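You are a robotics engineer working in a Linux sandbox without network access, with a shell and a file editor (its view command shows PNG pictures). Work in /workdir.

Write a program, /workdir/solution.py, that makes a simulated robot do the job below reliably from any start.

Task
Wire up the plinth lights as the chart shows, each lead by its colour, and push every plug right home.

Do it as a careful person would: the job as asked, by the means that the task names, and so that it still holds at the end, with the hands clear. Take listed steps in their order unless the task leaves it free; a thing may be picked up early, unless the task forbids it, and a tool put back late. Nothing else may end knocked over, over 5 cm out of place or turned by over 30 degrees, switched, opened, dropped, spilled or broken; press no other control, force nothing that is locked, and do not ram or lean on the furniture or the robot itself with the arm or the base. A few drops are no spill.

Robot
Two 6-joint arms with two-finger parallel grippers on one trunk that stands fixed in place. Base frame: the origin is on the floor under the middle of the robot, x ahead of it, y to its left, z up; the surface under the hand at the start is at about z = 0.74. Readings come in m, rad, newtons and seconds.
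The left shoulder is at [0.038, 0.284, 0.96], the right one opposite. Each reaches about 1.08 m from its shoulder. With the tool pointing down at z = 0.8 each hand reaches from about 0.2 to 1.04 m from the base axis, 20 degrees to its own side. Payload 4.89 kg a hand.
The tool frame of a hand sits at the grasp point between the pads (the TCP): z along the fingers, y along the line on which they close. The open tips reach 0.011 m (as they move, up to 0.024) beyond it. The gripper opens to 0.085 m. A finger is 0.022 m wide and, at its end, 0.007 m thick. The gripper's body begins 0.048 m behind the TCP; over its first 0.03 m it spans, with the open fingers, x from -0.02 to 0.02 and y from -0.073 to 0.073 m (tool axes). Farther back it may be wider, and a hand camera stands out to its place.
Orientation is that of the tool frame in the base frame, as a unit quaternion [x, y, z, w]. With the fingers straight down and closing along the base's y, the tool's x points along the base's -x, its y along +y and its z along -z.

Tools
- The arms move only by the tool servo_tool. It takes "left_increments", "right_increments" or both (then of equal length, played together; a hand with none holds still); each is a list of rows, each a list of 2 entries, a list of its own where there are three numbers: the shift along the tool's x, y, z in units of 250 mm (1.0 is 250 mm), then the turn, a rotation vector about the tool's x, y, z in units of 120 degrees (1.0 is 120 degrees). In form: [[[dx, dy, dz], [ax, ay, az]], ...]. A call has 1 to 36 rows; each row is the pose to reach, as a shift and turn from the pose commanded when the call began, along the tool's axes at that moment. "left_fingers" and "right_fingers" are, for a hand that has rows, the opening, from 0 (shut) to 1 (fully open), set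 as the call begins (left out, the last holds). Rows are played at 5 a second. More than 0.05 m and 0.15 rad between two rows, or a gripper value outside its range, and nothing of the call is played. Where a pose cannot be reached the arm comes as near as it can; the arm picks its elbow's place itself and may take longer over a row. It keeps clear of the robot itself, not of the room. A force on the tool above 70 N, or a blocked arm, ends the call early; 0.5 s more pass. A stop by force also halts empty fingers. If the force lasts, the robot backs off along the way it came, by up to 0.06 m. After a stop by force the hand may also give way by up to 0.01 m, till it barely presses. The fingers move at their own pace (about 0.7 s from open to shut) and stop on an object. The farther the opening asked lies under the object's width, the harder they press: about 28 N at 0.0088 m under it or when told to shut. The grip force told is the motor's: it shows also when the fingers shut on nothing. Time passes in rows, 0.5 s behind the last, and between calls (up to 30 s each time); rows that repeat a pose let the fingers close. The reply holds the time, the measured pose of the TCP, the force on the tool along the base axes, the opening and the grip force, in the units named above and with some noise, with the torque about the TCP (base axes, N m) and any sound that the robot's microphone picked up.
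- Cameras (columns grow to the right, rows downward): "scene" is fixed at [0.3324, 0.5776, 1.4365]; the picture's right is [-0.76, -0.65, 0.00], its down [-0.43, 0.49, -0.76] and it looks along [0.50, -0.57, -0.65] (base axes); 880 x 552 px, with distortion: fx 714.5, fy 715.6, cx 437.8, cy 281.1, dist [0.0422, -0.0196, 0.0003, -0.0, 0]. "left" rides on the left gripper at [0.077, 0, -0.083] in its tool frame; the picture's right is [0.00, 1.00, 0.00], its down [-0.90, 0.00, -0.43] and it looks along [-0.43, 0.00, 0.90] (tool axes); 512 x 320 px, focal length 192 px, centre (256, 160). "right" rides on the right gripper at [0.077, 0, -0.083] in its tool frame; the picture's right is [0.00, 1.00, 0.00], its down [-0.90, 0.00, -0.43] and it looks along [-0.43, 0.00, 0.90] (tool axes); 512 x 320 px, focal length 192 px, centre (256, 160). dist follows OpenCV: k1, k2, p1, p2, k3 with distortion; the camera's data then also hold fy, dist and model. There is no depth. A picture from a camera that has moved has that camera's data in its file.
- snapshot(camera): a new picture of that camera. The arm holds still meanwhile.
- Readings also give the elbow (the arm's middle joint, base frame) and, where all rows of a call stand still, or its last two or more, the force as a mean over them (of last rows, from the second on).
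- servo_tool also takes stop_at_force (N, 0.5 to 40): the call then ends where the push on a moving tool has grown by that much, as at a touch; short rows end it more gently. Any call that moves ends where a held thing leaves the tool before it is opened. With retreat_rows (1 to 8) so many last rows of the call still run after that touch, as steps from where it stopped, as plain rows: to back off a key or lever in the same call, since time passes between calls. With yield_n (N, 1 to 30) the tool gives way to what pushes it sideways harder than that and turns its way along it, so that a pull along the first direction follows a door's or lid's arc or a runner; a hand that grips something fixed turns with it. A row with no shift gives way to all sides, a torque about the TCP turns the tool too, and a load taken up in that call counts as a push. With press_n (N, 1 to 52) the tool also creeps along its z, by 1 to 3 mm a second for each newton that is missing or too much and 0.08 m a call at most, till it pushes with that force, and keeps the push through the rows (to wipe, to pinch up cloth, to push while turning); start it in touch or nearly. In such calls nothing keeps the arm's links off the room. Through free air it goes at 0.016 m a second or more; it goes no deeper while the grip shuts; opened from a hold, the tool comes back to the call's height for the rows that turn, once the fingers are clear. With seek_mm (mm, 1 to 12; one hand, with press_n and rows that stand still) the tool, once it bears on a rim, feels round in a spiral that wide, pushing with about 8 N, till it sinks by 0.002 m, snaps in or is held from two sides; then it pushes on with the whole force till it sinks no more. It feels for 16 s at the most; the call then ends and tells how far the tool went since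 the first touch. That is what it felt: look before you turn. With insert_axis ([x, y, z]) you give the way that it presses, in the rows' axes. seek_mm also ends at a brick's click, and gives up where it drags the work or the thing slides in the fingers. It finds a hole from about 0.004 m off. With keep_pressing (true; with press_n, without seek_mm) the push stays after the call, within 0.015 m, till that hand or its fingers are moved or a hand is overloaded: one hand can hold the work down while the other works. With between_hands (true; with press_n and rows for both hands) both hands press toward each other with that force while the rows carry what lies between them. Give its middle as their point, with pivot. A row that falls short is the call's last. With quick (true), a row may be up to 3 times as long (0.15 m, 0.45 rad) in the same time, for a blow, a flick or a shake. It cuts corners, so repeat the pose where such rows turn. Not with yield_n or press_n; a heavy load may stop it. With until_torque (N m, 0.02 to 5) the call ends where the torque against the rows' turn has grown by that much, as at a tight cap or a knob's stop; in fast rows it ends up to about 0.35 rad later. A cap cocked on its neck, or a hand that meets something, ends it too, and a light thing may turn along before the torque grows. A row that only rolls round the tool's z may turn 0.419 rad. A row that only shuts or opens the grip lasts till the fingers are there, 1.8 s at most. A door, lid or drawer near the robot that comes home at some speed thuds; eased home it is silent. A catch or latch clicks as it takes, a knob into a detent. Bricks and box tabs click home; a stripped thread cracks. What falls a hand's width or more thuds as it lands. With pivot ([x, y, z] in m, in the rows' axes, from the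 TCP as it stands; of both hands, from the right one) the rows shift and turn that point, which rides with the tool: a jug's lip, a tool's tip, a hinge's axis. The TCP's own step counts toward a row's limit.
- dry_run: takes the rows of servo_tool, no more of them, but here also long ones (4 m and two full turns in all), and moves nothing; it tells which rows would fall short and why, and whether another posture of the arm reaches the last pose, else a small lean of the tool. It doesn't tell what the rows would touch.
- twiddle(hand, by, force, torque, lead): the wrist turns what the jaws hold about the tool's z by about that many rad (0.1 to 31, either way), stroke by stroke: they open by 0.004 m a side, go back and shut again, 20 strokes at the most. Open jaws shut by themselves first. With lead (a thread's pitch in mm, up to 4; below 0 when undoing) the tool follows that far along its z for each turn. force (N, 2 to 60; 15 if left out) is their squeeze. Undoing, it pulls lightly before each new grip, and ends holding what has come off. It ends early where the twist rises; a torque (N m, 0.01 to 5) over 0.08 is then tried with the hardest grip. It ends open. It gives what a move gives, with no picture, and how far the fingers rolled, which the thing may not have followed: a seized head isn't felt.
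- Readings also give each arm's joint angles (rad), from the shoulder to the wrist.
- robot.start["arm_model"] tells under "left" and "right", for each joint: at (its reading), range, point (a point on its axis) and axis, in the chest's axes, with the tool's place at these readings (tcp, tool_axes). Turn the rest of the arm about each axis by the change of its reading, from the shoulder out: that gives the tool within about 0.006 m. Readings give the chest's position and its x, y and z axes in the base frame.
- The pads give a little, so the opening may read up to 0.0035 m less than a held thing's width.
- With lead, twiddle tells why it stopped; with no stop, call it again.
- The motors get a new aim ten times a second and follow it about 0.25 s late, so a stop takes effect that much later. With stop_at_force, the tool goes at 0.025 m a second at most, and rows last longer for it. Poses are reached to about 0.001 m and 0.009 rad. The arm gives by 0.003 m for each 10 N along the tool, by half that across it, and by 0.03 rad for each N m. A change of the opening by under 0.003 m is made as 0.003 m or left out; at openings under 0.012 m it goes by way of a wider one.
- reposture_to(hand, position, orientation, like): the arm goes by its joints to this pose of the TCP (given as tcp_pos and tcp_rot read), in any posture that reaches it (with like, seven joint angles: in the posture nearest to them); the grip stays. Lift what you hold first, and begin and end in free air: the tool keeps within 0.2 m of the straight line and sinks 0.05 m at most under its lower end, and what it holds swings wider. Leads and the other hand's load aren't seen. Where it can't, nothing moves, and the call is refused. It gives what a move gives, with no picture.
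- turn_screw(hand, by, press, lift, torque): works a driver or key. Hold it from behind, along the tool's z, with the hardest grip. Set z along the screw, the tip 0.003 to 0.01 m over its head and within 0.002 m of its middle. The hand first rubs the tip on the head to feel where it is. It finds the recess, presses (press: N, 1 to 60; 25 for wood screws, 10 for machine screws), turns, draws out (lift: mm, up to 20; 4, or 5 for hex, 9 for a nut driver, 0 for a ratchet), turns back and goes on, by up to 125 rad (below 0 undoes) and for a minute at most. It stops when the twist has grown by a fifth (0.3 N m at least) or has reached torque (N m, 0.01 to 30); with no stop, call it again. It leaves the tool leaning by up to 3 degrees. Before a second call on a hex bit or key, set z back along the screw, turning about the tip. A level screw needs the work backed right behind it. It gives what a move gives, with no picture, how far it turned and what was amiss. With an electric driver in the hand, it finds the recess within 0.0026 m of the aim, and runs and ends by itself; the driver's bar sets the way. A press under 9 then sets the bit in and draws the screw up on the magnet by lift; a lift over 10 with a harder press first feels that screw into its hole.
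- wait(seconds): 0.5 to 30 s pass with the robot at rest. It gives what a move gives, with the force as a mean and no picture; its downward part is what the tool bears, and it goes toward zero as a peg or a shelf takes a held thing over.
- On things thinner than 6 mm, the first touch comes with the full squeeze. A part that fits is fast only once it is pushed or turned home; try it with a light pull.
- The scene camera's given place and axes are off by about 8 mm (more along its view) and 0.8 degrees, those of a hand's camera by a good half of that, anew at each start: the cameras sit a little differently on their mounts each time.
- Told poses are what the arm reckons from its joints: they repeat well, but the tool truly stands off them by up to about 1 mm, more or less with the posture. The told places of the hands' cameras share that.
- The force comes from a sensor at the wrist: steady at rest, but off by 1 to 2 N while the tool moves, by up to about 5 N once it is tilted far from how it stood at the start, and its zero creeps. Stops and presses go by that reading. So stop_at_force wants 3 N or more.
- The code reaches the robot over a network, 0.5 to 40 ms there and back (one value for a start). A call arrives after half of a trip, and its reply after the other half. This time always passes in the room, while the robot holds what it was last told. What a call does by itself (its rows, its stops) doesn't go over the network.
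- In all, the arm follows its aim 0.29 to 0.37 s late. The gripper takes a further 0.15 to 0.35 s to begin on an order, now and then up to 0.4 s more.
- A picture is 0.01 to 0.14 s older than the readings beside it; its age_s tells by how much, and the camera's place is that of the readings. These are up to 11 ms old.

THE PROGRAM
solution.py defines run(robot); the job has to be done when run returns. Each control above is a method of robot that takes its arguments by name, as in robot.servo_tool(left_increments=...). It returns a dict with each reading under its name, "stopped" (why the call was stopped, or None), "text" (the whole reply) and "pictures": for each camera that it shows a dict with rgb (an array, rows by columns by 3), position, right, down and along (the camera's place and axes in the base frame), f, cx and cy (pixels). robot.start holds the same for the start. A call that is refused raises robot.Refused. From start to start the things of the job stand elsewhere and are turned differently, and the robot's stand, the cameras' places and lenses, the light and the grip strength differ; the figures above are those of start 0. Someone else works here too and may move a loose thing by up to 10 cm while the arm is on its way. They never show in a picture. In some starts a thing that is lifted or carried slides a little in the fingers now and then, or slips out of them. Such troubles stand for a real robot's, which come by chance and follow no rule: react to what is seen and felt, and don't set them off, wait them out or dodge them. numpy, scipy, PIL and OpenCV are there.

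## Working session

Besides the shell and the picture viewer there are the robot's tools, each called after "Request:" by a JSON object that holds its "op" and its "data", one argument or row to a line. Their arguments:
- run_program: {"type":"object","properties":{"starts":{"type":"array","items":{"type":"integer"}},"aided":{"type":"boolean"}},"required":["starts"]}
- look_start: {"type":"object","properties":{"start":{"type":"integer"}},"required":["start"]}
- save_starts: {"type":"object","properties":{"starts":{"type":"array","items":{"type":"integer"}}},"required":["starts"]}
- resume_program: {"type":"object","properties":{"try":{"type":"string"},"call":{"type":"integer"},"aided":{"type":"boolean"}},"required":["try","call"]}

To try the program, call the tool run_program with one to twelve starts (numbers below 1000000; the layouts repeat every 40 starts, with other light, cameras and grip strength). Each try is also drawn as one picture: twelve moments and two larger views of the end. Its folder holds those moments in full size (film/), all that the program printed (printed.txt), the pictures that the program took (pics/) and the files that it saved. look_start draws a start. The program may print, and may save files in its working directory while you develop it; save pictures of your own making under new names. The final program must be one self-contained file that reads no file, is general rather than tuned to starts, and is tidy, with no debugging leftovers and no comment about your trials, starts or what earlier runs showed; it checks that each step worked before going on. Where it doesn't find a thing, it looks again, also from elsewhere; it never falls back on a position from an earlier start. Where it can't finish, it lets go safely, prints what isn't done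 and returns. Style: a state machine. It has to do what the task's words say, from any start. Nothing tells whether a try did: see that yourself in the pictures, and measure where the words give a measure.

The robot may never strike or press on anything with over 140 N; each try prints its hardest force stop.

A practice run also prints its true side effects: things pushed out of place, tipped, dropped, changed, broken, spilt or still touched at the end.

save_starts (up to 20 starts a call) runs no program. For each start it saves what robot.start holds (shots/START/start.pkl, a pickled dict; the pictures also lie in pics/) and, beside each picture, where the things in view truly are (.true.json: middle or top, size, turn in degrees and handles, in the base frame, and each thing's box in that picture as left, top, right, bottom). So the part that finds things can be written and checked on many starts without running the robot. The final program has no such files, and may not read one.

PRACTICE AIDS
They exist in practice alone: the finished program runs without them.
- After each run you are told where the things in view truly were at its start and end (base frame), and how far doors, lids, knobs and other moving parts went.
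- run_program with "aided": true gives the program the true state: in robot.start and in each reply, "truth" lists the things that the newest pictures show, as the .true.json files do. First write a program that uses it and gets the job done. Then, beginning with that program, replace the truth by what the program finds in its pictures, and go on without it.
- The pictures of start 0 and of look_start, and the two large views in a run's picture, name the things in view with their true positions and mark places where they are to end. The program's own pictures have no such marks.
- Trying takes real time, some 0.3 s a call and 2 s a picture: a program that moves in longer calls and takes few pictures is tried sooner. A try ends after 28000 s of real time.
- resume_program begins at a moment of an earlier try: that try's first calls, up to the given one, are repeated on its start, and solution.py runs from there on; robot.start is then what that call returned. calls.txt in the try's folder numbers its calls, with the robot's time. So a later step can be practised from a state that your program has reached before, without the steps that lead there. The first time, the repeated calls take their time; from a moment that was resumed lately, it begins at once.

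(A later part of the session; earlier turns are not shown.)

```bash
cd /workdir && ls && wc -l src/*.py && cat src/a_head.py
```

```text
ba0.py
base.py
clean.py
coarse.py
dev.py
ep.py
mk.sh
mont.py
odd.py
pics
rec.py
runs
shots
solution.py
src
start0
t1.py
t2.py
t3.py
t4.py
t5.py
t_cal.py
t_plug.py
v
  306 src/a_head.py
  224 src/b_plugs.py
  138 src/c_arms.py
  208 src/d_grasp.py
  225 src/e_job.py
   38 src/x_collect.py
   54 src/x_debug.py
   29 src/x_seek.py
 1222 total
"""Wire up the plinth lights: twelve plugs of six leads into a row of seven boxes.

All work is done in the bench frame: its origin lies on the table in the plane of the
boxes' fronts, x runs into the boxes, y along the row to the left, z up. Units: m, rad, N.
"""
import itertools
import re
from collections import Counter
from dataclasses import dataclass
from enum import Enum, auto

import cv2
import numpy as np
from scipy import ndimage
from scipy.optimize import least_squares
from scipy.spatial.transform import Rotation

# ---------------------------------------------------------------- the job and its parts

CHART = {
    "black": ("SUPPLY OUT", "CONTROLLER POWER"),
    "white": ("DIMMER OUT", "CONTROLLER DIM"),
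    "yellow": ("CONTROLLER SENSE", "SENSOR OUT"),
    "red": ("CONTROLLER LIGHT", "PLINTH 1 IN"),
    "blue": ("PLINTH 1 OUT", "PLINTH 2 IN"),
    "green": ("PLINTH 2 OUT", "PLINTH 3 IN"),
}
SOCKETS = {  # place along the row, width and height of the mouth
    "SUPPLY OUT": (0.315, 0.0065, 0.0065),
    "DIMMER OUT": (0.233, 0.0046, 0.0046),
    "CONTROLLER DIM": (0.162, 0.0046, 0.0046),
    "CONTROLLER POWER": (0.124, 0.0065, 0.0065),
    "CONTROLLER LIGHT": (0.086, 0.0065, 0.0065),
    "CONTROLLER SENSE": (0.048, 0.0132, 0.0094),
    "SENSOR OUT": (-0.021, 0.0132, 0.0094),
    "PLINTH 1 IN": (-0.094, 0.0065, 0.0065),
    "PLINTH 1 OUT": (-0.146, 0.0065, 0.0065),
    "PLINTH 2 IN": (-0.216, 0.0065, 0.0065),
    "PLINTH 2 OUT": (-0.268, 0.0065, 0.0065),
    "PLINTH 3 IN": (-0.338, 0.0065, 0.0065),
}
BOXES = [  # left side, right side, depth, shade of the top
    (0.348, 0.281, 0.088, 0.1), (0.260, 0.206, 0.060, 1.0), (0.184, 0.026, 0.060, 1.0),
    (0.006, -0.048, 0.050, 1.0), (-0.070, -0.170, 0.086, 0.85),
    (-0.192, -0.292, 0.086, 0.85), (-0.314, -0.414, 0.086, 0.85),
]
TABLE_Z = 0.74
BOX_HEIGHT = 0.065
SOCKET_Z = 0.034

BODY_LENGTH, BODY_HEIGHT, SLEEVE_LENGTH = 0.028, 0.013, 0.009
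BODY_WIDTH = {colour: 0.015 if colour == "yellow" else 0.013 for colour in CHART}
PIN_LENGTH = {colour: {"yellow": 0.013, "white": 0.014}.get(colour, 0.009) for colour in CHART}
PIN_WIDTH = {colour: {"yellow": 0.012, "white": 0.0035}.get(colour, 0.0055) for colour in CHART}

CORD_LENGTH = 0.33
NEUTRAL = ("black", "white")

MAX_OPENING = 0.085
FINGER_WIDTH, FINGER_THICKNESS = 0.022, 0.007
TIP_REACH = 0.024  # of nearly shut fingers, beyond the TCP
HANDS = ("left", "right")


# ---------------------------------------------------------------- geometry

def turn(axis, angle):
    return Rotation.from_euler(axis, angle).as_matrix()


def wrap(angle):
    return (angle + np.pi) % (2 * np.pi) - np.pi


def tool_axes(yaw=0.0, lean=0.0):
    """Fingers down, facing along yaw, their tips leant forward by lean."""
    return turn("z", yaw) @ turn("y", -lean) @ np.diag([-1.0, 1.0, -1.0])


@dataclass
class Pose:
    p: np.ndarray
    R: np.ndarray

    def __matmul__(self, other):
        return Pose(self.p + self.R @ other.p, self.R @ other.R)

    def inverse(self):
        return Pose(-self.R.T @ self.p, self.R.T)

    def carry(self, points):
        return np.asarray(points) @ self.R.T + self.p

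    def shifted(self, shift):
        return Pose(self.p + np.asarray(shift, float), self.R)

    def towards(self, other, share):
        spin = Rotation.from_matrix(self.R.T @ other.R).as_rotvec()
        return Pose(self.p + share * (other.p - self.p),
                    self.R @ Rotation.from_rotvec(share * spin).as_matrix())

    def gap(self, other):
        return np.linalg.norm(other.p - self.p), Rotation.from_matrix(self.R.T @ other.R).magnitude()


def small_pose(values):
    return Pose(np.array(values[:3], float), Rotation.from_rotvec(values[3:6]).as_matrix())


def level_pose(x, y, z, yaw):
    return Pose(np.array([x, y, z], float), turn("z", yaw))


def tool_pose(x, y, z, yaw=0.0, lean=0.0):
    return Pose(np.array([x, y, z], float), tool_axes(yaw, lean))


# ---------------------------------------------------------------- pictures

class View:
    """A hand camera's picture and the camera's pose (right, down, along)."""

    def __init__(self, picture, pose=None):
        axes = np.stack([picture["right"], picture["down"], picture["along"]], axis=1)
        self.told = Pose(np.array(picture["position"], float), Rotation.from_matrix(axes).as_matrix())
        self.pose = pose or self.told
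        self.rgb = np.asarray(picture["rgb"], np.float32)
        self.grey = self.rgb.mean(axis=2)
        self.f = float(picture["f"])
        self.centre = np.array([picture["cx"], picture["cy"]]) - 0.5
        self.free = self._not_gripper()
        self.colours = None

    def _not_gripper(self):
        """The gripper is the dark thing that reaches in from the picture's lower edge."""
        top = int(0.54 * len(self.grey))
        dark = cv2.GaussianBlur(self.grey, (0, 0), 1.0) < 0.3 * np.percentile(self.grey[:top], 70)
        dark[:top] = False
        dark = cv2.morphologyEx(dark.astype(np.uint8), cv2.MORPH_OPEN, np.ones((3, 3), np.uint8))
        labels = cv2.connectedComponents(dark)[1]
        gripper = np.isin(labels, labels[-1][labels[-1] > 0]).astype(np.uint8)
        gripper = cv2.morphologyEx(gripper, cv2.MORPH_CLOSE, np.ones((11, 11), np.uint8))
        return (1 - cv2.dilate(gripper, np.ones((13, 13), np.uint8))).astype(np.float32)

    def project(self, points, pose=None):
        pose = pose or self.pose
        local = (np.asarray(points) - pose.p) @ pose.R
        return self.centre + self.f * local[..., :2] / np.maximum(local[..., 2:], 1e-3)

    def sample(self, image, points):
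        """The image's values at a two-dimensional array of points in space."""
        uv = np.clip(self.project(points), -50, 2000).astype(np.float32)
        return cv2.remap(image, uv[..., 0], uv[..., 1], cv2.INTER_LINEAR)

    def on_plane(self, axis, value):
        """For each pixel the point where its ray meets a plane across that axis."""
        rows, columns = np.indices(self.grey.shape)
        rays = np.stack([columns - self.centre[0], rows - self.centre[1],
                         np.full(rows.shape, self.f)], axis=-1) @ self.pose.R.T
        slope = np.where(np.abs(rays[..., axis]) < 1e-6, 1e-6, rays[..., axis])
        reach = (value - self.pose.p[axis]) / slope
        return self.pose.p + rays * np.where(reach > 0, reach, 1.0)[..., None]


def grid(xs, ys, z):
    x, y = np.meshgrid(xs, ys, indexing="ij")
    return np.stack([x, y, np.full(x.shape, z)], axis=-1)


# ---------------------------------------------------------------- finding the row of boxes

def row_template(step):
    """How the boxes' tops look from above, and the place of its first cell."""
    corner = (-0.03, -0.44)
    x, y = np.meshgrid(np.arange(corner[0], 0.1, step), np.arange(corner[1], 0.36, step), indexing="ij")
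    shades = np.full(x.shape, 0.5, np.float32)
    for left, right, depth, shade in BOXES:
        shades[(y < left) & (y > right) & (x > 0) & (x < depth)] = shade
    for left, right, _, _ in BOXES[-3:]:
        shades[np.hypot(x - 0.052, y - (left + right) / 2) < 0.029] = 1.05  # lamp
    shades[np.hypot(x - 0.04, y - SOCKETS["DIMMER OUT"][0]) < 0.016] = 0.2  # knob
    shades[(abs(x - 0.055) < 0.016) & (abs(y - SOCKETS["SUPPLY OUT"][0]) < 0.028)] = 0.8  # label
    return shades, corner


def locate_row(views):
    """The bench frame, roughly, from views in the base frame; with the quality of the match."""
    step = 0.003
    template, corner = row_template(step)
    ones = np.ones_like(template)
    cells = grid(np.arange(0.6, 1.15, step), np.arange(-0.72, 0.66, step), TABLE_Z + BOX_HEIGHT)

    def slide(image, kernel):
        return cv2.matchTemplate(image, kernel, cv2.TM_CCORR)

    best = (-1.0, None)
    for yaw in np.radians(np.arange(-12, 13)):
        points = cells @ turn("z", yaw).T
        total, weight = 0.0, 0.1 * template.size
        for view in views:
            seen = view.sample(view.free, points)
            shade = view.sample(view.grey, points) / 255
            count = slide(seen, ones) + 1
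            sum_shade, sum_template = slide(shade * seen, ones), slide(seen, template)
            cross = slide(shade * seen, template) - sum_shade * sum_template / count
            spread = ((slide(shade ** 2 * seen, ones) - sum_shade ** 2 / count)
                      * (slide(seen, template ** 2) - sum_template ** 2 / count))
            total = total + count * cross / np.sqrt(np.maximum(spread, 1.0))
            weight = weight + count
        match = total / weight
        cell = np.unravel_index(match.argmax(), match.shape)
        if match[cell] > best[0]:
            x, y, _ = turn("z", yaw) @ (cells[cell] - [*corner, 0])
            best = (float(match[cell]), level_pose(x, y, TABLE_Z, yaw))
    return best


def socket_point(name):
    return np.array([0.0, SOCKETS[name][0], SOCKET_Z])


def seated(socket, gap=0.0):
    """A plug's pose in line with the socket, its body that far from the box."""
    return level_pose(-BODY_LENGTH / 2 - gap, SOCKETS[socket][0], SOCKET_Z, 0.0)


def dark_spots(view):
    """Compact dark spots on the boxes' fronts: their y, z and width."""
    step = 0.0005
    ys = np.arange(-0.17, 0.17, step) + view.pose.p[1] - view.pose.R[1, 2] / view.pose.R[0, 2] * view.pose.p[0]
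    zs = SOCKET_Z + np.arange(-0.026, 0.026, step)
    z, y = np.meshgrid(zs, ys, indexing="ij")
    points = np.stack([np.zeros_like(y), y, z], axis=-1)
    shade = cv2.GaussianBlur(view.sample(view.grey, points), (0, 0), 0.8)
    seen = view.sample(view.free, points) > 0.99
    around = cv2.morphologyEx(cv2.GaussianBlur(shade, (0, 0), 1.5), cv2.MORPH_CLOSE, np.ones((31, 31), np.uint8))
    darkness = 1 - shade / np.maximum(around, 1)
    count, labels, boxes, _ = cv2.connectedComponentsWithStats((darkness > 0.42).astype(np.uint8))
    spots = []
    for label in range(1, count):
        width, height, area = boxes[label, 2:]
        if not (5 <= height <= 24 and 0.65 <= width / height <= 1.8 and area >= 0.66 * width * height):
            continue
        inner = cv2.dilate((labels == label).astype(np.uint8), np.ones((7, 7), np.uint8))
        ring = cv2.dilate(inner, np.ones((5, 5), np.uint8)) > inner
        if not seen[ring].all() or darkness[ring].max() > 0.36:
            continue
        weight = np.clip(darkness - np.median(darkness[ring]) - 0.08, 0, 0.5) * inner
        spots.append([np.sum(weight * y) / weight.sum(), np.sum(weight * z) / weight.sum(), width * step])
    return np.array(spots).reshape(-1, 3)


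def match_sockets(view, slack):
    """The sockets that the view shows, with their pixels; the view may be off by slack."""
    spots = dark_spots(view)
    names = list(SOCKETS)
    model = np.array([[SOCKETS[name][0], SOCKET_Z, SOCKETS[name][1]] for name in names])
    alike = np.abs(spots[:, None, 2] - model[None, :, 2]) < 0.0035
    apart = np.linalg.norm(spots[:, None, :2] - model[None, :, :2], axis=2)
    best = (0.0, [])
    for spot, socket in zip(*np.nonzero(alike & (apart < slack))):
        for scale in np.arange(1 - 9 * slack, 1 + 9 * slack, 0.015):
            moved = spots[spot, :2] + scale * (model[:, :2] - model[socket, :2])
            misses = np.linalg.norm(spots[:, None, :2] - moved[None], axis=2)
            pairs = list(zip(*np.nonzero(alike & (misses < 0.003))))
            score = sum(1 - misses[pair] / 0.006 for pair in pairs) - 0.5 * apart[spot, socket] / slack
            if len(pairs) >= 2 and score > best[0]:
                best = (score, pairs)
    return [(names[socket], view.project([0.0, *spots[spot, :2]])) for spot, socket in best[1]]


def calibrate(views, rough):
    """Solve for the bench frame and the camera's seat on its mount from views of the sockets.

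    Returns both, or None where the sightings don't agree.
    """
    def unpack(values):
        return level_pose(*values[:4]), small_pose(values[4:])

    guess = np.array([*rough.p, np.arctan2(rough.R[1, 0], rough.R[0, 0]), 0, 0, 0, 0, 0, 0])
    doubt = np.array([0.02, 0.02, 0.003, 0.05, 0.015, 0.015, 0.015, 0.03, 0.03, 0.03])
    values = guess
    for slack in (0.035, 0.015, 0.008, 0.005):
        bench, seat = unpack(values)
        sightings = []
        for view in views:
            view.pose = bench.inverse() @ view.told @ seat
            found = match_sockets(view, slack)
            if found:
                sightings.append((view, np.array([socket_point(name) for name, _ in found]),
                                  np.array([pixel for _, pixel in found])))
        if len(sightings) < 4:
            return None

        def errors(trial):
            bench, seat = unpack(trial)
            return np.concatenate([(view.project(points, bench.inverse() @ view.told @ seat) - pixels).ravel()
                                   for view, points, pixels in sightings] + [(trial - guess) / doubt])

        fit = least_squares(errors, values, loss="soft_l1", f_scale=0.4, x_scale=doubt)
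        values = fit.x
    misses = np.linalg.norm(fit.fun[:-len(guess)].reshape(-1, 2), axis=1)
    if np.sum(misses < 1.0) < max(11, 0.8 * len(misses)):
        return None
    return unpack(values)
```

```bash
cd /workdir && cat src/b_plugs.py src/c_arms.py
```

```text
# ---------------------------------------------------------------- finding leads and plugs

def ramp(values, zero, one):
    return np.clip((values - zero) / (one - zero), 0, 1).astype(np.float32)


def hue_maps(rgb, table_colour):
    """How far each pixel is red, yellow, green or blue, from 0 to 1."""
    balanced = rgb * (table_colour.mean() / table_colour)
    r, g, b = np.moveaxis(balanced, 2, 0)
    top = balanced.max(axis=2) + 10
    return {
        "red": ramp((r - np.maximum(g, b)) / top, 0.2, 0.5) * ramp((g - b) / np.maximum(r - b, 1), 0.35, 0.2),
        "yellow": ramp((np.minimum(r, g) - b) / top, 0.14, 0.42) * ramp((g - b) / np.maximum(r - b, 1), 0.48, 0.6),
        "green": ramp((g - np.maximum(r, b)) / top, 0.06, 0.26),
        "blue": ramp((b - np.maximum(r, g)) / top, 0.08, 0.32),
    }


def classify(view):
    """Give the view a map for each lead's colour, and a mask of where these maps hold."""
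    if view.colours is not None:
        return
    x, y, _ = np.moveaxis(view.on_plane(2, 0.0), 2, 0)
    usable = (x < -0.002) & (view.free > 0.5)
    table = usable & (x > -0.25) & (y > -0.45) & (y < 0.37)
    rgb = cv2.GaussianBlur(view.rgb, (0, 0), 0.5)
    view.table_colour = np.median(rgb[table if table.sum() > 500 else view.free > 0.5], axis=0) + 1
    view.colours = hue_maps(rgb, view.table_colour)
    hued = cv2.dilate((sum(view.colours.values()) > 0.3).astype(np.uint8), np.ones((3, 3), np.uint8)) > 0

    balanced = rgb / view.table_colour
    tint = (balanced.max(axis=2) - balanced.min(axis=2)) / (balanced.max(axis=2) + 0.1)
    grey = rgb.mean(axis=2)
    plain = (usable & ~hued & (tint < 0.3)).astype(np.float32)
    window = 2 * int(np.clip(0.026 * view.f / max(view.pose.p[2], 0.05), 12, 45)) + 1
    for _ in range(2):
        nearby = cv2.GaussianBlur(grey * plain, (0, 0), window / 5) + 1e-6 * view.table_colour.mean()
        nearby /= cv2.GaussianBlur(plain, (0, 0), window / 5) + 1e-6
        ground = cv2.medianBlur(np.where(plain > 0, grey, nearby).astype(np.uint8), window)
        view.contrast = grey / (ground + 1.0)
        plain *= cv2.erode((np.abs(view.contrast - 1) < 0.25).astype(np.uint8), np.ones((3, 3), np.uint8))
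    neutral = ~hued & usable
    view.colours["white"] = ramp(view.contrast, 1.1, 1.6) * neutral * ramp(tint, 0.45, 0.35)
    view.colours["black"] = ramp(view.contrast, 0.9, 0.55) * neutral * ramp(tint, 0.4, 0.3)
    view.usable = usable.astype(np.float32)


def solid_map(view, colour):
    """The colour's map, with the glossy tops of black plugs filled in."""
    found = view.colours[colour]
    if colour != "black":
        return found
    size = 2 * int(0.0065 * view.f / max(view.pose.p[2], 0.05)) + 1
    closed = cv2.morphologyEx(found, cv2.MORPH_CLOSE, cv2.getStructuringElement(cv2.MORPH_ELLIPSE, (size, size)))
    return np.maximum(found, closed * ramp(view.contrast, 1.1, 0.9))


def past_plugs(view, sockets):
    """A mask of the pixels that don't show the plugs in these sockets."""
    mask = np.ones(view.grey.shape, np.float32)
    corners = np.array(list(itertools.product((-0.028, 0.014), (-0.009, 0.009), (-0.008, 0.008))))
    for socket in sockets:
        pixels = np.clip(view.project(seated(socket).carry(corners)), -5000, 5000)
        cv2.fillConvexPoly(mask, cv2.convexHull(np.rint(pixels).astype(np.int32)), 0.0)
    return mask


class Plan:
    """The table seen from above, pieced together from views: a map for each colour."""

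    STEP = 0.0015

    def __init__(self, views, x_range, y_range, filled=()):
        self.cells = grid(np.arange(*x_range, self.STEP), np.arange(*y_range, self.STEP), 0.008)
        weights = []
        for view in views:
            classify(view)
            rays = self.cells - view.pose.p
            steepness = -rays[..., 2] / np.linalg.norm(rays, axis=2)
            weights.append(view.sample(view.usable * past_plugs(view, filled), self.cells) * np.maximum(steepness, 0.1) ** 24)
        total = sum(weights) + 1e-12
        self.seen = (total > 1e-7).astype(np.float32)
        self.maps = {colour: (sum(weight * view.sample(solid_map(view, colour), self.cells)
                                  for view, weight in zip(views, weights)) / total).astype(np.float32)
                     for colour in CHART}

    def points(self, colour):
        return self.cells[self.maps[colour] > 0.6]

    def lies_on(self, upper, lower):
        """Whether one lead's cord breaks the other's line more than it is broken by it."""
        over, under = self._breaks(upper, lower), self._breaks(lower, upper)
        return over >= 3 and over > 1.5 * under

    def _breaks(self, upper, lower):
        line, cover = self.maps[lower] > 0.45, self.maps[upper] > 0.5
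        if upper in NEUTRAL and lower not in NEUTRAL:
            cover = ndimage.binary_dilation(cover, iterations=2)
        between = np.zeros_like(line)
        for angle, near in itertools.product(np.arange(16) * np.pi / 16, (5, 9)):
            steps = np.rint(np.outer([near, -near, near + 3, -near - 3], [np.cos(angle), np.sin(angle)])).astype(int)
            between |= np.all([np.roll(line, step, (0, 1)) for step in steps], axis=0)
        return int(np.sum(between & cover & (self.maps[lower] < 0.3)))

    def plugs(self, colour, count):
        """The likeliest loose plugs of this colour as (score, pose), the best first."""
        own = self.maps[colour]
        others = sum(self.maps[name] for name in CHART if name not in (colour, "black"))
        evidence = ((2 * own - 1) * (1 - 0.8 * np.clip(others, 0, 1) * (1 - own)) * self.seen).astype(np.float32)
        headings = np.radians(np.arange(-180, 180, 10))
        scores = []
        for heading in headings:
            body, cord, around = (cv2.filter2D(evidence, -1, kernel, borderType=cv2.BORDER_CONSTANT)
                                  for kernel in self._kernels(colour, heading))
            scores.append(np.minimum(0.45 * body + 0.2 * cord - 0.35 * around, body + 0.25))
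        scores = np.array(scores)
        best = scores.max(axis=0) * (self.cells[..., 0] < -0.012)
        found = []
        while len(found) < count and best.max() > 0.3:
            cell = np.unravel_index(best.argmax(), best.shape)
            x, y, _ = self.cells[cell]
            found.append((float(best[cell]), level_pose(x, y, BODY_HEIGHT / 2, headings[scores[:, *cell].argmax()])))
            best[np.linalg.norm(self.cells - self.cells[cell], axis=2) < 0.016] = 0
        return found

    def _kernels(self, colour, heading):
        offsets = np.arange(-24, 25) * self.STEP
        along, across, _ = np.moveaxis(grid(offsets, offsets, 0) @ turn("z", heading), 2, 0)
        across, half, end = np.abs(across), BODY_WIDTH[colour] / 2, BODY_LENGTH / 2
        body = (np.abs(along) < end - 0.001) & (across < half - 0.001)
        cord = (along < -end - 0.002) & (along > -end - 0.016) & (across < 0.002)
        flanks = (np.abs(along) < end) & (across > half + 0.003) & (across < half + 0.007)
        front = (along > end + 0.003) & (along < end + 0.018) & (across < half) & (across > 0.002)
        shoulders = (along < -end - 0.005) & (along > -end - 0.014) & (across > 0.0055) & (across < 0.009)
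        around = flanks | front | shoulders
        return [(part / part.sum()).astype(np.float32) for part in (body, cord, around)]


def outline_distance(corners, pixels):
    """Signed distance of the pixels from the convex outline of the corners, negative inside."""
    hull = corners[cv2.convexHull(corners.astype(np.float32), returnPoints=False)[:, 0]]
    edges = np.roll(hull, -1, axis=0) - hull
    normals = np.stack([edges[:, 1], -edges[:, 0]], axis=1) / (np.linalg.norm(edges, axis=1)[:, None] + 1e-9)
    return (pixels @ normals.T - np.sum(hull * normals, axis=1)).max(axis=1)


class PlugShape:
    """A plug's body and sleeve in its own frame: x toward the pin, origin in the body's middle."""

    ROUNDING = 0.0012

    def __init__(self, colour):
        half = np.array([BODY_LENGTH, BODY_WIDTH[colour], BODY_HEIGHT]) / 2 - self.ROUNDING
        self.body = half * np.array(list(itertools.product((-1, 1), repeat=3)))
        angles = np.arange(8) * np.pi / 4
        self.sleeve = np.array([[x, radius * np.cos(a), radius * np.sin(a)] for a in angles for x, radius in
                                ((-BODY_LENGTH / 2, 0.004), (-BODY_LENGTH / 2 - SLEEVE_LENGTH, 0.0028))])
        self.cord = np.array([-BODY_LENGTH / 2 - SLEEVE_LENGTH - 0.004, 0, 0])
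        self.pin = np.array([[x, y * PIN_WIDTH[colour] / 2, z] for x in (0.015, 0.014 + PIN_LENGTH[colour])
                             for y in (-1, 1) for z in (-0.002, 0.002)])

    def distance(self, view, pose, pixels):
        scale = view.f / ((pose.p - view.pose.p) @ view.pose.R[:, 2])
        body = outline_distance(view.project(pose.carry(self.body)), pixels) - self.ROUNDING * scale
        return np.minimum(body, outline_distance(view.project(pose.carry(self.sleeve)), pixels))

    def band(self, view, pose, colour, width):
        """The pixels along the outline that tell for or against the plug, and what they tell."""
        corners = view.project(pose.carry(np.vstack([self.body, self.sleeve])))
        low = np.clip(corners.min(axis=0) - width - 3, 0, view.grey.shape[::-1]).astype(int)
        high = np.clip(corners.max(axis=0) + width + 4, 0, view.grey.shape[::-1]).astype(int)
        pixels = np.mgrid[low[0]:high[0], low[1]:high[1]].reshape(2, -1).T
        index = (pixels[:, 1], pixels[:, 0])
        scale = view.f / ((pose.p - view.pose.p) @ view.pose.R[:, 2])
        keep = ((np.abs(self.distance(view, pose, pixels)) < width) & (view.usable[index] > 0.5)
                & (other_leads(view, colour)[index] < 0.4)
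                & (np.linalg.norm(pixels - view.project(pose.carry(self.cord)), axis=1) > 0.0065 * scale))
        if colour in NEUTRAL:
            keep &= outline_distance(view.project(pose.carry(self.pin)), pixels) > 0.5
        return pixels[keep].astype(float), solid_map(view, colour)[index][keep]


def other_leads(view, colour):
    """How far each pixel shows a lead of another colour."""
    maps = [view.colours[name] for name in CHART if name not in (colour, "black")]
    if colour != "black":
        maps.append(view.colours["black"] * ramp(view.contrast, 0.55, 0.4))
    return np.clip(sum(maps), 0, 1)


def fit_plug(views, colour, pose):
    """Fit the outline of a plug that lies on the table to the views.

    Returns the pose and the misfit: 0 for a perfect outline, about 0.5 for none at all.
    """
    def placed(values):
        return pose @ level_pose(values[0], values[1], 0.0, values[2])

    shape = PlugShape(colour)
    doubt = np.array([0.004, 0.004, 0.2, 0.3])
    values, misfit = np.zeros(4), 1.0
    for width, softness in ((6.0, 1.6), (4.0, 0.8), (3.0, 0.55)):
        bands = [(view, *shape.band(view, placed(values), colour, width)) for view in views]
        bands = [band for band in bands if len(band[1]) > 40]
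        if not bands:
            return pose, 1.0

        def errors(trial):
            inside = [0.5 - 0.5 * np.tanh((shape.distance(view, placed(trial), pixels) - trial[3]) / (2 * softness))
                      for view, pixels, _ in bands]
            return np.concatenate([np.concatenate(inside) - np.concatenate([seen for _, _, seen in bands]),
                                   0.5 * trial / doubt])

        fit = least_squares(errors, values, x_scale=doubt, loss="soft_l1", f_scale=0.4, max_nfev=12, ftol=1e-3)
        values, misfit = fit.x, float(np.abs(fit.fun[:-4]).mean())
    return placed(values), misfit


def angles_of(pose):
    """A plug's heading, the rise of its pin and its roll."""
    heading, dip, roll = Rotation.from_matrix(pose.R).as_euler("ZYX")
    return heading, -dip, roll

# ---------------------------------------------------------------- the arms

class Arm:
    """One arm: its aim, its camera's seat and its own estimate of the bench frame."""

    def __init__(self, name, start):
        self.name = name
        self.side = 1.0 if name == "left" else -1.0
        self.bench = level_pose(0, 0, 0, 0)
        self.seat = level_pose(0, 0, 0, 0)
        self.reply = start
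        self.aim = self.told()
        self.camera = self.told().inverse() @ View(start["pictures"][name]).told
        self._measure_links(start)

    def _measure_links(self, start):
        model = start["arm_model"][self.name]
        points, axes = np.array(model["point"]), np.array(model["axis"])
        across = axes[1] / np.linalg.norm(axes[1])

        def length(a, b):
            return np.linalg.norm((b - a) - (b - a) @ across * across)

        self.shoulder = points[0] + start["chest position"]
        self.span = length(points[1], points[3]) + length(points[3], points[4])
        self.wrist_link = abs((points[6] - points[5]) @ axes[5])
        self.tool_link = abs((np.array(model["tcp"]) - points[5]) @ axes[6])
        self.offset = (np.array(model["tcp"]) - points[0]) @ across

    def stretch(self, pose):
        """How much of its span the arm needs for a pose in the bench frame."""
        pose = self.bench @ pose
        wrist = pose.p - self.tool_link * pose.R[:, 2] - self.shoulder
        bearing = np.arctan2(wrist[1], wrist[0]) - np.arcsin(self.offset / max(np.hypot(*wrist[:2]), 0.2))
        across = np.array([-np.sin(bearing), np.cos(bearing), 0.0])
        link = np.cross(pose.R[:, 2], across)
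        elbow_end = wrist - self.offset * across - self.wrist_link * link / np.linalg.norm(link)
        return np.linalg.norm(elbow_end) / self.span

    def reaches(self, *poses):
        return all(self.stretch(pose) < 0.975 for pose in poses)

    def told(self):
        return Pose(np.array(self.reply[self.name + "_tcp_pos"], float),
                    Rotation.from_quat(self.reply[self.name + "_tcp_rot"]).as_matrix())

    @property
    def pose(self):
        return self.bench.inverse() @ self.told()

    @property
    def target(self):
        return self.bench.inverse() @ self.aim

    @property
    def force(self):
        return self.bench.R.T @ np.array(self.reply[self.name + "_ft_force"], float)

    @property
    def opening(self):
        return self.reply[self.name + "_grip_width"]

    @property
    def squeeze(self):
        return self.reply[self.name + "_grip_force"]


class Rig:
    """Moves the arms through poses in the bench frame and takes their pictures."""

    def __init__(self, robot):
        self.robot = robot
        self.arms = {name: Arm(name, robot.start) for name in HANDS}
        self.snapped = False  # whether a plug was heard to snap home during the last move

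    def other(self, arm):
        return self.arms["right" if arm.name == "left" else "left"]

    def move(self, arm, *path, **options):
        return self.move_all({arm: path}, **options)

    def move_all(self, paths, opening=None, step=0.045, rest=2, in_touch=False, **options):
        """Play the arms' paths together. Returns why they stopped early, or None."""
        tracks = {arm: self._track(arm, path, step) for arm, path in paths.items()}
        length = max(len(track) for track in tracks.values()) + rest
        self.snapped = False
        for first in range(0, length, 36):
            call, aims = dict(options), {}
            for arm, track in tracks.items():
                poses = (track + track[-1:] * length)[first:min(first + 36, length)]
                call[arm.name + "_increments"] = [self._row(arm.aim.inverse() @ pose) for pose in poses]
                if opening is not None:
                    call[arm.name + "_fingers"] = float(np.clip(opening / MAX_OPENING, 0, 1))
                aims[arm] = poses[-1]
            reply = self.robot.servo_tool(**call)
            self.snapped |= re.search("heard:.*(snap|click)", reply["text"]) is not None
            for arm in self.arms.values():
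                arm.reply = reply
            for arm, aim in aims.items():
                if reply["stopped"] or (not in_touch and aim.gap(arm.told())[0] > 0.004):
                    arm.aim = arm.told()
                else:
                    arm.aim = aim if in_touch else aim.towards(arm.told(), 0.4)
            if reply["stopped"]:
                return reply["stopped"]
        return None

    @staticmethod
    def _track(arm, path, step):
        track, last = [], arm.aim
        for pose in path:
            goal = arm.bench @ pose
            distance, angle = last.gap(goal)
            count = int(max(1, np.ceil(distance / step), np.ceil(angle / 0.13)))
            track += [last.towards(goal, k / count) for k in range(1, count + 1)]
            last = goal
        return track

    @staticmethod
    def _row(change):
        spin = Rotation.from_matrix(change.R).as_rotvec()
        return [(change.p / 0.25).tolist(), (spin / np.radians(120)).tolist()]

    def settle(self, arm, pose):
        """Go to the pose, and make up for what the arm falls short."""
        self.move(arm, pose, step=0.012)
        for _ in range(3):
            if arm.pose.gap(pose)[0] < 0.0007:
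                break
            arm.aim = arm.aim.towards(arm.told(), 0.7)
            self.move(arm, pose)

    def look(self, arm):
        view = View(self.robot.snapshot(camera=arm.name)["pictures"][arm.name])
        view.pose = arm.bench.inverse() @ view.told @ arm.seat
        return view
```

```bash
cd /workdir && cat src/d_grasp.py
```

```text
# ---------------------------------------------------------------- planning a grasp

def relief(views, colour, centre):
    """The places round the centre where this lead lies: x, y, height and radius of each."""
    step = 0.0015
    span, heights = np.arange(-56, 57) * step, np.arange(0, 0.056, 0.002)
    cells = np.concatenate([grid(span, span, z) for z in heights]) + [*centre[:2], 0]
    evidence, weight = 0.3 * np.log(0.05), 0.3
    for view in views:
        own = solid_map(view, colour) * (ramp(view.contrast, 0.75, 0.55) if colour == "black" else 1)
        known = view.sample(view.usable * (1 - other_leads(view, colour) * (1 - own)), cells)
        evidence = evidence + known * np.log(view.sample(cv2.GaussianBlur(own, (0, 0), 0.9), cells) + 0.05)
        weight = weight + known
    score = (np.exp(evidence / weight) * (weight > 2.0)).reshape(len(heights), len(span), len(span))
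    there = score.max(axis=0) > 0.42
    smooth = ndimage.gaussian_filter(score, (0.5, 1, 1))
    peak = np.maximum(smooth - 0.85 * smooth.max(axis=0), 1e-9)
    height = np.tensordot(heights, peak, 1) / peak.sum(axis=0)
    thick = cv2.morphologyEx(ndimage.binary_fill_holes(there).astype(np.uint8) if colour == "black" else there.astype(np.uint8),
                             cv2.MORPH_OPEN, cv2.getStructuringElement(cv2.MORPH_ELLIPSE, (8, 8))) > 0
    radius = np.where(thick, BODY_HEIGHT / 2, 0.002)
    return np.column_stack([cells[:len(span)][there][:, :2], np.maximum(height, radius)[there], radius[there]])


def obstacles_near(views, colour, plug):
    """Cords and other plugs round the plug: x, y, height and radius of each point."""
    found = []
    for name in CHART:
        points = relief(views, name, plug.p)
        along, across, _ = np.abs(plug.inverse().carry(points[:, :3]) + [0.002, 0, 0]).T
        beside = across - BODY_WIDTH[colour] / 2
        if name == colour:
            behind = (plug.inverse().carry(points[:, :3])[:, 0] < 0) & (across < 0.007) & (points[:, 2] < 0.013)
            points = points[~((along < 0.036) & (beside < 0.005) | behind)]
        elif name in NEUTRAL:  # the plug's own shadow and its bright pin
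            points = points[~((along < 0.032) & (beside < 0.004) & (points[:, 2] < 0.0065))]
        found.append(points)
    return np.concatenate(found)


def hand_points(opening):
    """Points on the outside of the gripper and its camera, in the tool frame."""
    half = opening / 2
    sections = [(TIP_REACH, 0.011, half + 0.007), (-0.012, 0.012, half + 0.011), (-0.022, 0.016, half + 0.03),
                (-0.035, 0.02, 0.055), (-0.048, 0.02, 0.066), (-0.08, 0.038, 0.066)]
    points = [[x * a, y * b, z] for z, x, y in sections for a in (-1, 1) for b in (-1, -0.5, 0, 0.5, 1)]
    return np.array(points + [[0.085 + x, y, -0.09 + z] for x, y, z in itertools.product((-0.025, 0.025), repeat=3)])


def clears_boxes(pose, opening):
    x, _, z = pose.carry(hand_points(opening)).T
    return not np.any((x > -0.002) & (z < BOX_HEIGHT + 0.003) | (x > 0.01) & (z < 0.088) | (x > 0.08))


def tips_pose(plug, lean, along=0.0, across=0.0, height=0.0015):
    """The tool's pose at a plug on the table, with the fingers' lowest corners at that height."""
    frame = level_pose(*plug.p[:2], 0.0, angles_of(plug)[0])
    axes = frame.R @ tool_axes(0.0, lean)
    tips = frame.carry([along - 0.002, across, height + FINGER_WIDTH / 2 * abs(np.sin(lean))])
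    return Pose(tips - TIP_REACH * axes[:, 2], axes)


@dataclass
class Approach:
    """The way of the open fingers: down at the first pose, then on through the others."""
    poses: list
    opening: float
    cost: float


ABOVE_PLUG = BODY_HEIGHT + 0.0025


def approach_routes():
    """Routes of the finger tips to the plug, as (along, across, height), with a cost for each.

    Where a cord is in the way the fingers come down next to it and push it aside: over the
    plug if the cord hangs high, else along the table from before or behind the plug.
    """
    for height, shift in itertools.product((0.0015, 0.005), (0.0, -0.003, -0.006, 0.002)):
        end, cost = (shift, 0.0, height), 200 * abs(shift) + 150 * (height - 0.0015)
        yield [end], cost
        if shift in (0.0, -0.003):
            for along, across in itertools.product((-0.03, -0.015, 0, 0.015, 0.03), np.arange(-6, 7) * 0.0075):
                yield [(along, across, ABOVE_PLUG), (shift, 0.0, ABOVE_PLUG), end], cost + 0.6 + 15 * np.hypot(along, across)
        if shift == 0.0:
            for along in (-0.06, -0.05, -0.04, -0.03, -0.02, -0.01, 0.01, 0.02, 0.03):
                yield [(along, 0.0, height), end], cost + 0.6 + 15 * abs(along)
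            for along, across in itertools.product((0.044, 0.056), np.arange(-6, 7) * 0.0075):
                yield [(along, across, height), (along, 0.0, height), end], cost + 0.6 + 15 * (along + abs(across))


def plan_approach(arm, colour, plug, lean, obstacles, filled):
    """The way down round the plug that disturbs the least, or None."""
    frame = level_pose(*plug.p[:2], 0.0, angles_of(plug)[0]).inverse()
    points, radius = frame.carry(obstacles[:, :3]), obstacles[:, 3]
    fixed = frame.carry(np.array([seated(name).carry([x, y, 0.0065]) for name in filled for y in (-0.009, 0.009)
                                  for x in np.arange(-0.034, 0.015, 0.008)]).reshape(-1, 3))
    stiffness = np.where(radius > 0.003, 3.0, 0.3) + (points[:, 2] > 0.018) * 5 * np.exp((obstacles[:, 0] + 0.055) / 0.012)

    def within(items, place, reach):
        lag = 0.5 * lean * items[:, 2]
        return ((np.abs(items[:, 0] - place[0] + 0.002 + lag) < FINGER_WIDTH / 2 + 0.0015 + lag)
                & (np.abs(items[:, 1] - place[1]) < reach))

    options = []
    for (route, cost), room in itertools.product(approach_routes(), (0.009, 0.006)):
        reach = (BODY_WIDTH[colour] + room) / 2 + FINGER_THICKNESS + 0.0005
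        level = route[0][2]
        tall = points[:, 2] + radius > level + 0.001
        places = [a + (np.array(b) - a) * share for a, b in zip(route, route[1:]) for share in (0.25, 0.5, 0.75, 1)]
        if any(within(fixed, place, reach + 0.002).any() for place in [route[0]] + places):
            continue
        landed_on = tall & within(points, route[0], reach + 0.002 * (len(route) > 1))
        swept = tall & np.any([within(points, place, reach) for place in places] or [landed_on], axis=0)
        pinched = (within(points, route[-1], reach) & (points[:, 2] + radius > route[-1][2] + 0.001)
                   & (points[:, 2] < level + 0.002))
        cost += 0.15 * np.sum(landed_on | pinched) + 0.02 * stiffness[swept].sum() + 100 * (0.009 - room)
        options.append((cost, len(options), route, BODY_WIDTH[colour] + room))
    for cost, _, route, opening in sorted(options):
        poses = [tips_pose(plug, lean, *place) for place in route]
        if arm.reaches(*poses) and all(clears_boxes(pose, opening) for pose in poses):
            return Approach(poses, opening, cost)
    return None


# ---------------------------------------------------------------- choosing the order

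@dataclass
class Errand:
    """One plug on its way to one socket."""
    colour: str
    socket: str
    plug: Pose
    arm: Arm = None
    lean: float = 0.0
    approach: Approach = None
    held: Pose = None  # the plug in the tool frame


def cord_path(first, second):
    """How a cord runs between two plugs, seen from above."""
    ends = [plug.carry([-BODY_LENGTH / 2 - SLEEVE_LENGTH, 0, 0])[:2] for plug in (first, second)]
    t = np.linspace(0, 1, 60)[:, None]
    for reach in np.arange(0.02, 0.3, 0.005):
        inner = [end - reach * plug.R[:2, 0] for end, plug in zip(ends, (first, second))]
        path = (1 - t) ** 3 * ends[0] + 3 * t * (1 - t) * ((1 - t) * inner[0] + t * inner[1]) + t ** 3 * ends[1]
        if np.linalg.norm(np.diff(path, axis=0), axis=1).sum() > CORD_LENGTH:
            break
    return np.vstack([first.p[:2], path, second.p[:2]])


def cover_cost(path, plug):
    """How much a cord that hangs from a socket would be in the way of taking up the plug."""
    distance = np.linalg.norm(path - plug.p[:2], axis=1).min()
    return float(ramp(distance, 0.032, 0.01) * (1 + 6 * ramp(plug.p[0], -0.085, -0.05)))


def crowding(points, plug):
    """How much of something lies where the fingers have to go round the plug."""
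    along, across, _ = plug.inverse().carry(points).T
    return float(np.clip((np.sum((np.abs(along + 0.002) < 0.013) & (np.abs(across) < 0.018)) - 10) / 40, 0, 3))


def errands_for(colour, plugs, sockets):
    """Pair plugs with sockets so that the lead doesn't cross itself."""
    if len(plugs) == 2:
        forward = plugs[0].R[:, 0] + plugs[1].R[:, 0] + [0.5, 0, 0]
        plugs = sorted(plugs, key=lambda plug: np.cross(plug.p, forward)[2])
    else:
        sockets = sorted(sockets, key=lambda name: abs(SOCKETS[name][0] - plugs[0].p[1]))
    return [Errand(colour, socket, plug) for plug, socket in zip(plugs, sockets)]


def hindrances(plan, errands, colour):
    """For each set of this lead's errands done (as bits), what it adds to the cost of each errand."""
    own = [k for k, errand in enumerate(errands) if errand.colour == colour]
    points, table = plan.points(colour), {}
    covers = {other: len(own) == 2 and plan.lies_on(colour, other) for other in {e.colour for e in errands} - {colour}}
    for done in itertools.chain(*(itertools.combinations(own, count) for count in range(len(own) + 1))):
        ends = {name: seated(name) for name in CHART[colour]}
        ends.update({errands[k].socket: errands[k].plug for k in own if k not in done})
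        path = cord_path(*ends.values())
        half_done = len(own) - len(done) == 1
        costs = []
        for errand in errands:
            if errand.colour == colour:
                left, right = ({**ends, errand.socket: seated(errand.socket)}[name].p[1] for name in CHART[colour])
                costs.append(0.0 if done else 0.8 * ramp(left - right, 0.06, -0.02) + ramp(left - right, 0.22, 0.32))
            elif done or half_done:
                costs.append(cover_cost(path, errand.plug) + 0.1 * half_done)
            else:
                costs.append(crowding(points, errand.plug) + covers[errand.colour])
        table[sum(1 << k for k in done)] = np.array(costs)
    return sum(1 << k for k in own), table


def rank_errands(plan, errands):
    """What all the errands would cost, in their best order, with each of them done first."""
    tables = [hindrances(plan, errands, colour) for colour in {errand.colour for errand in errands}]
    rest = np.zeros(1 << len(errands))
    for done in range(len(rest) - 2, -1, -1):
        costs = sum(table[done & bits] for bits, table in tables)
        totals = [np.inf if done >> k & 1 else cost + rest[done | 1 << k] for k, cost in enumerate(costs)]
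        rest[done] = min(totals)
    return totals
```

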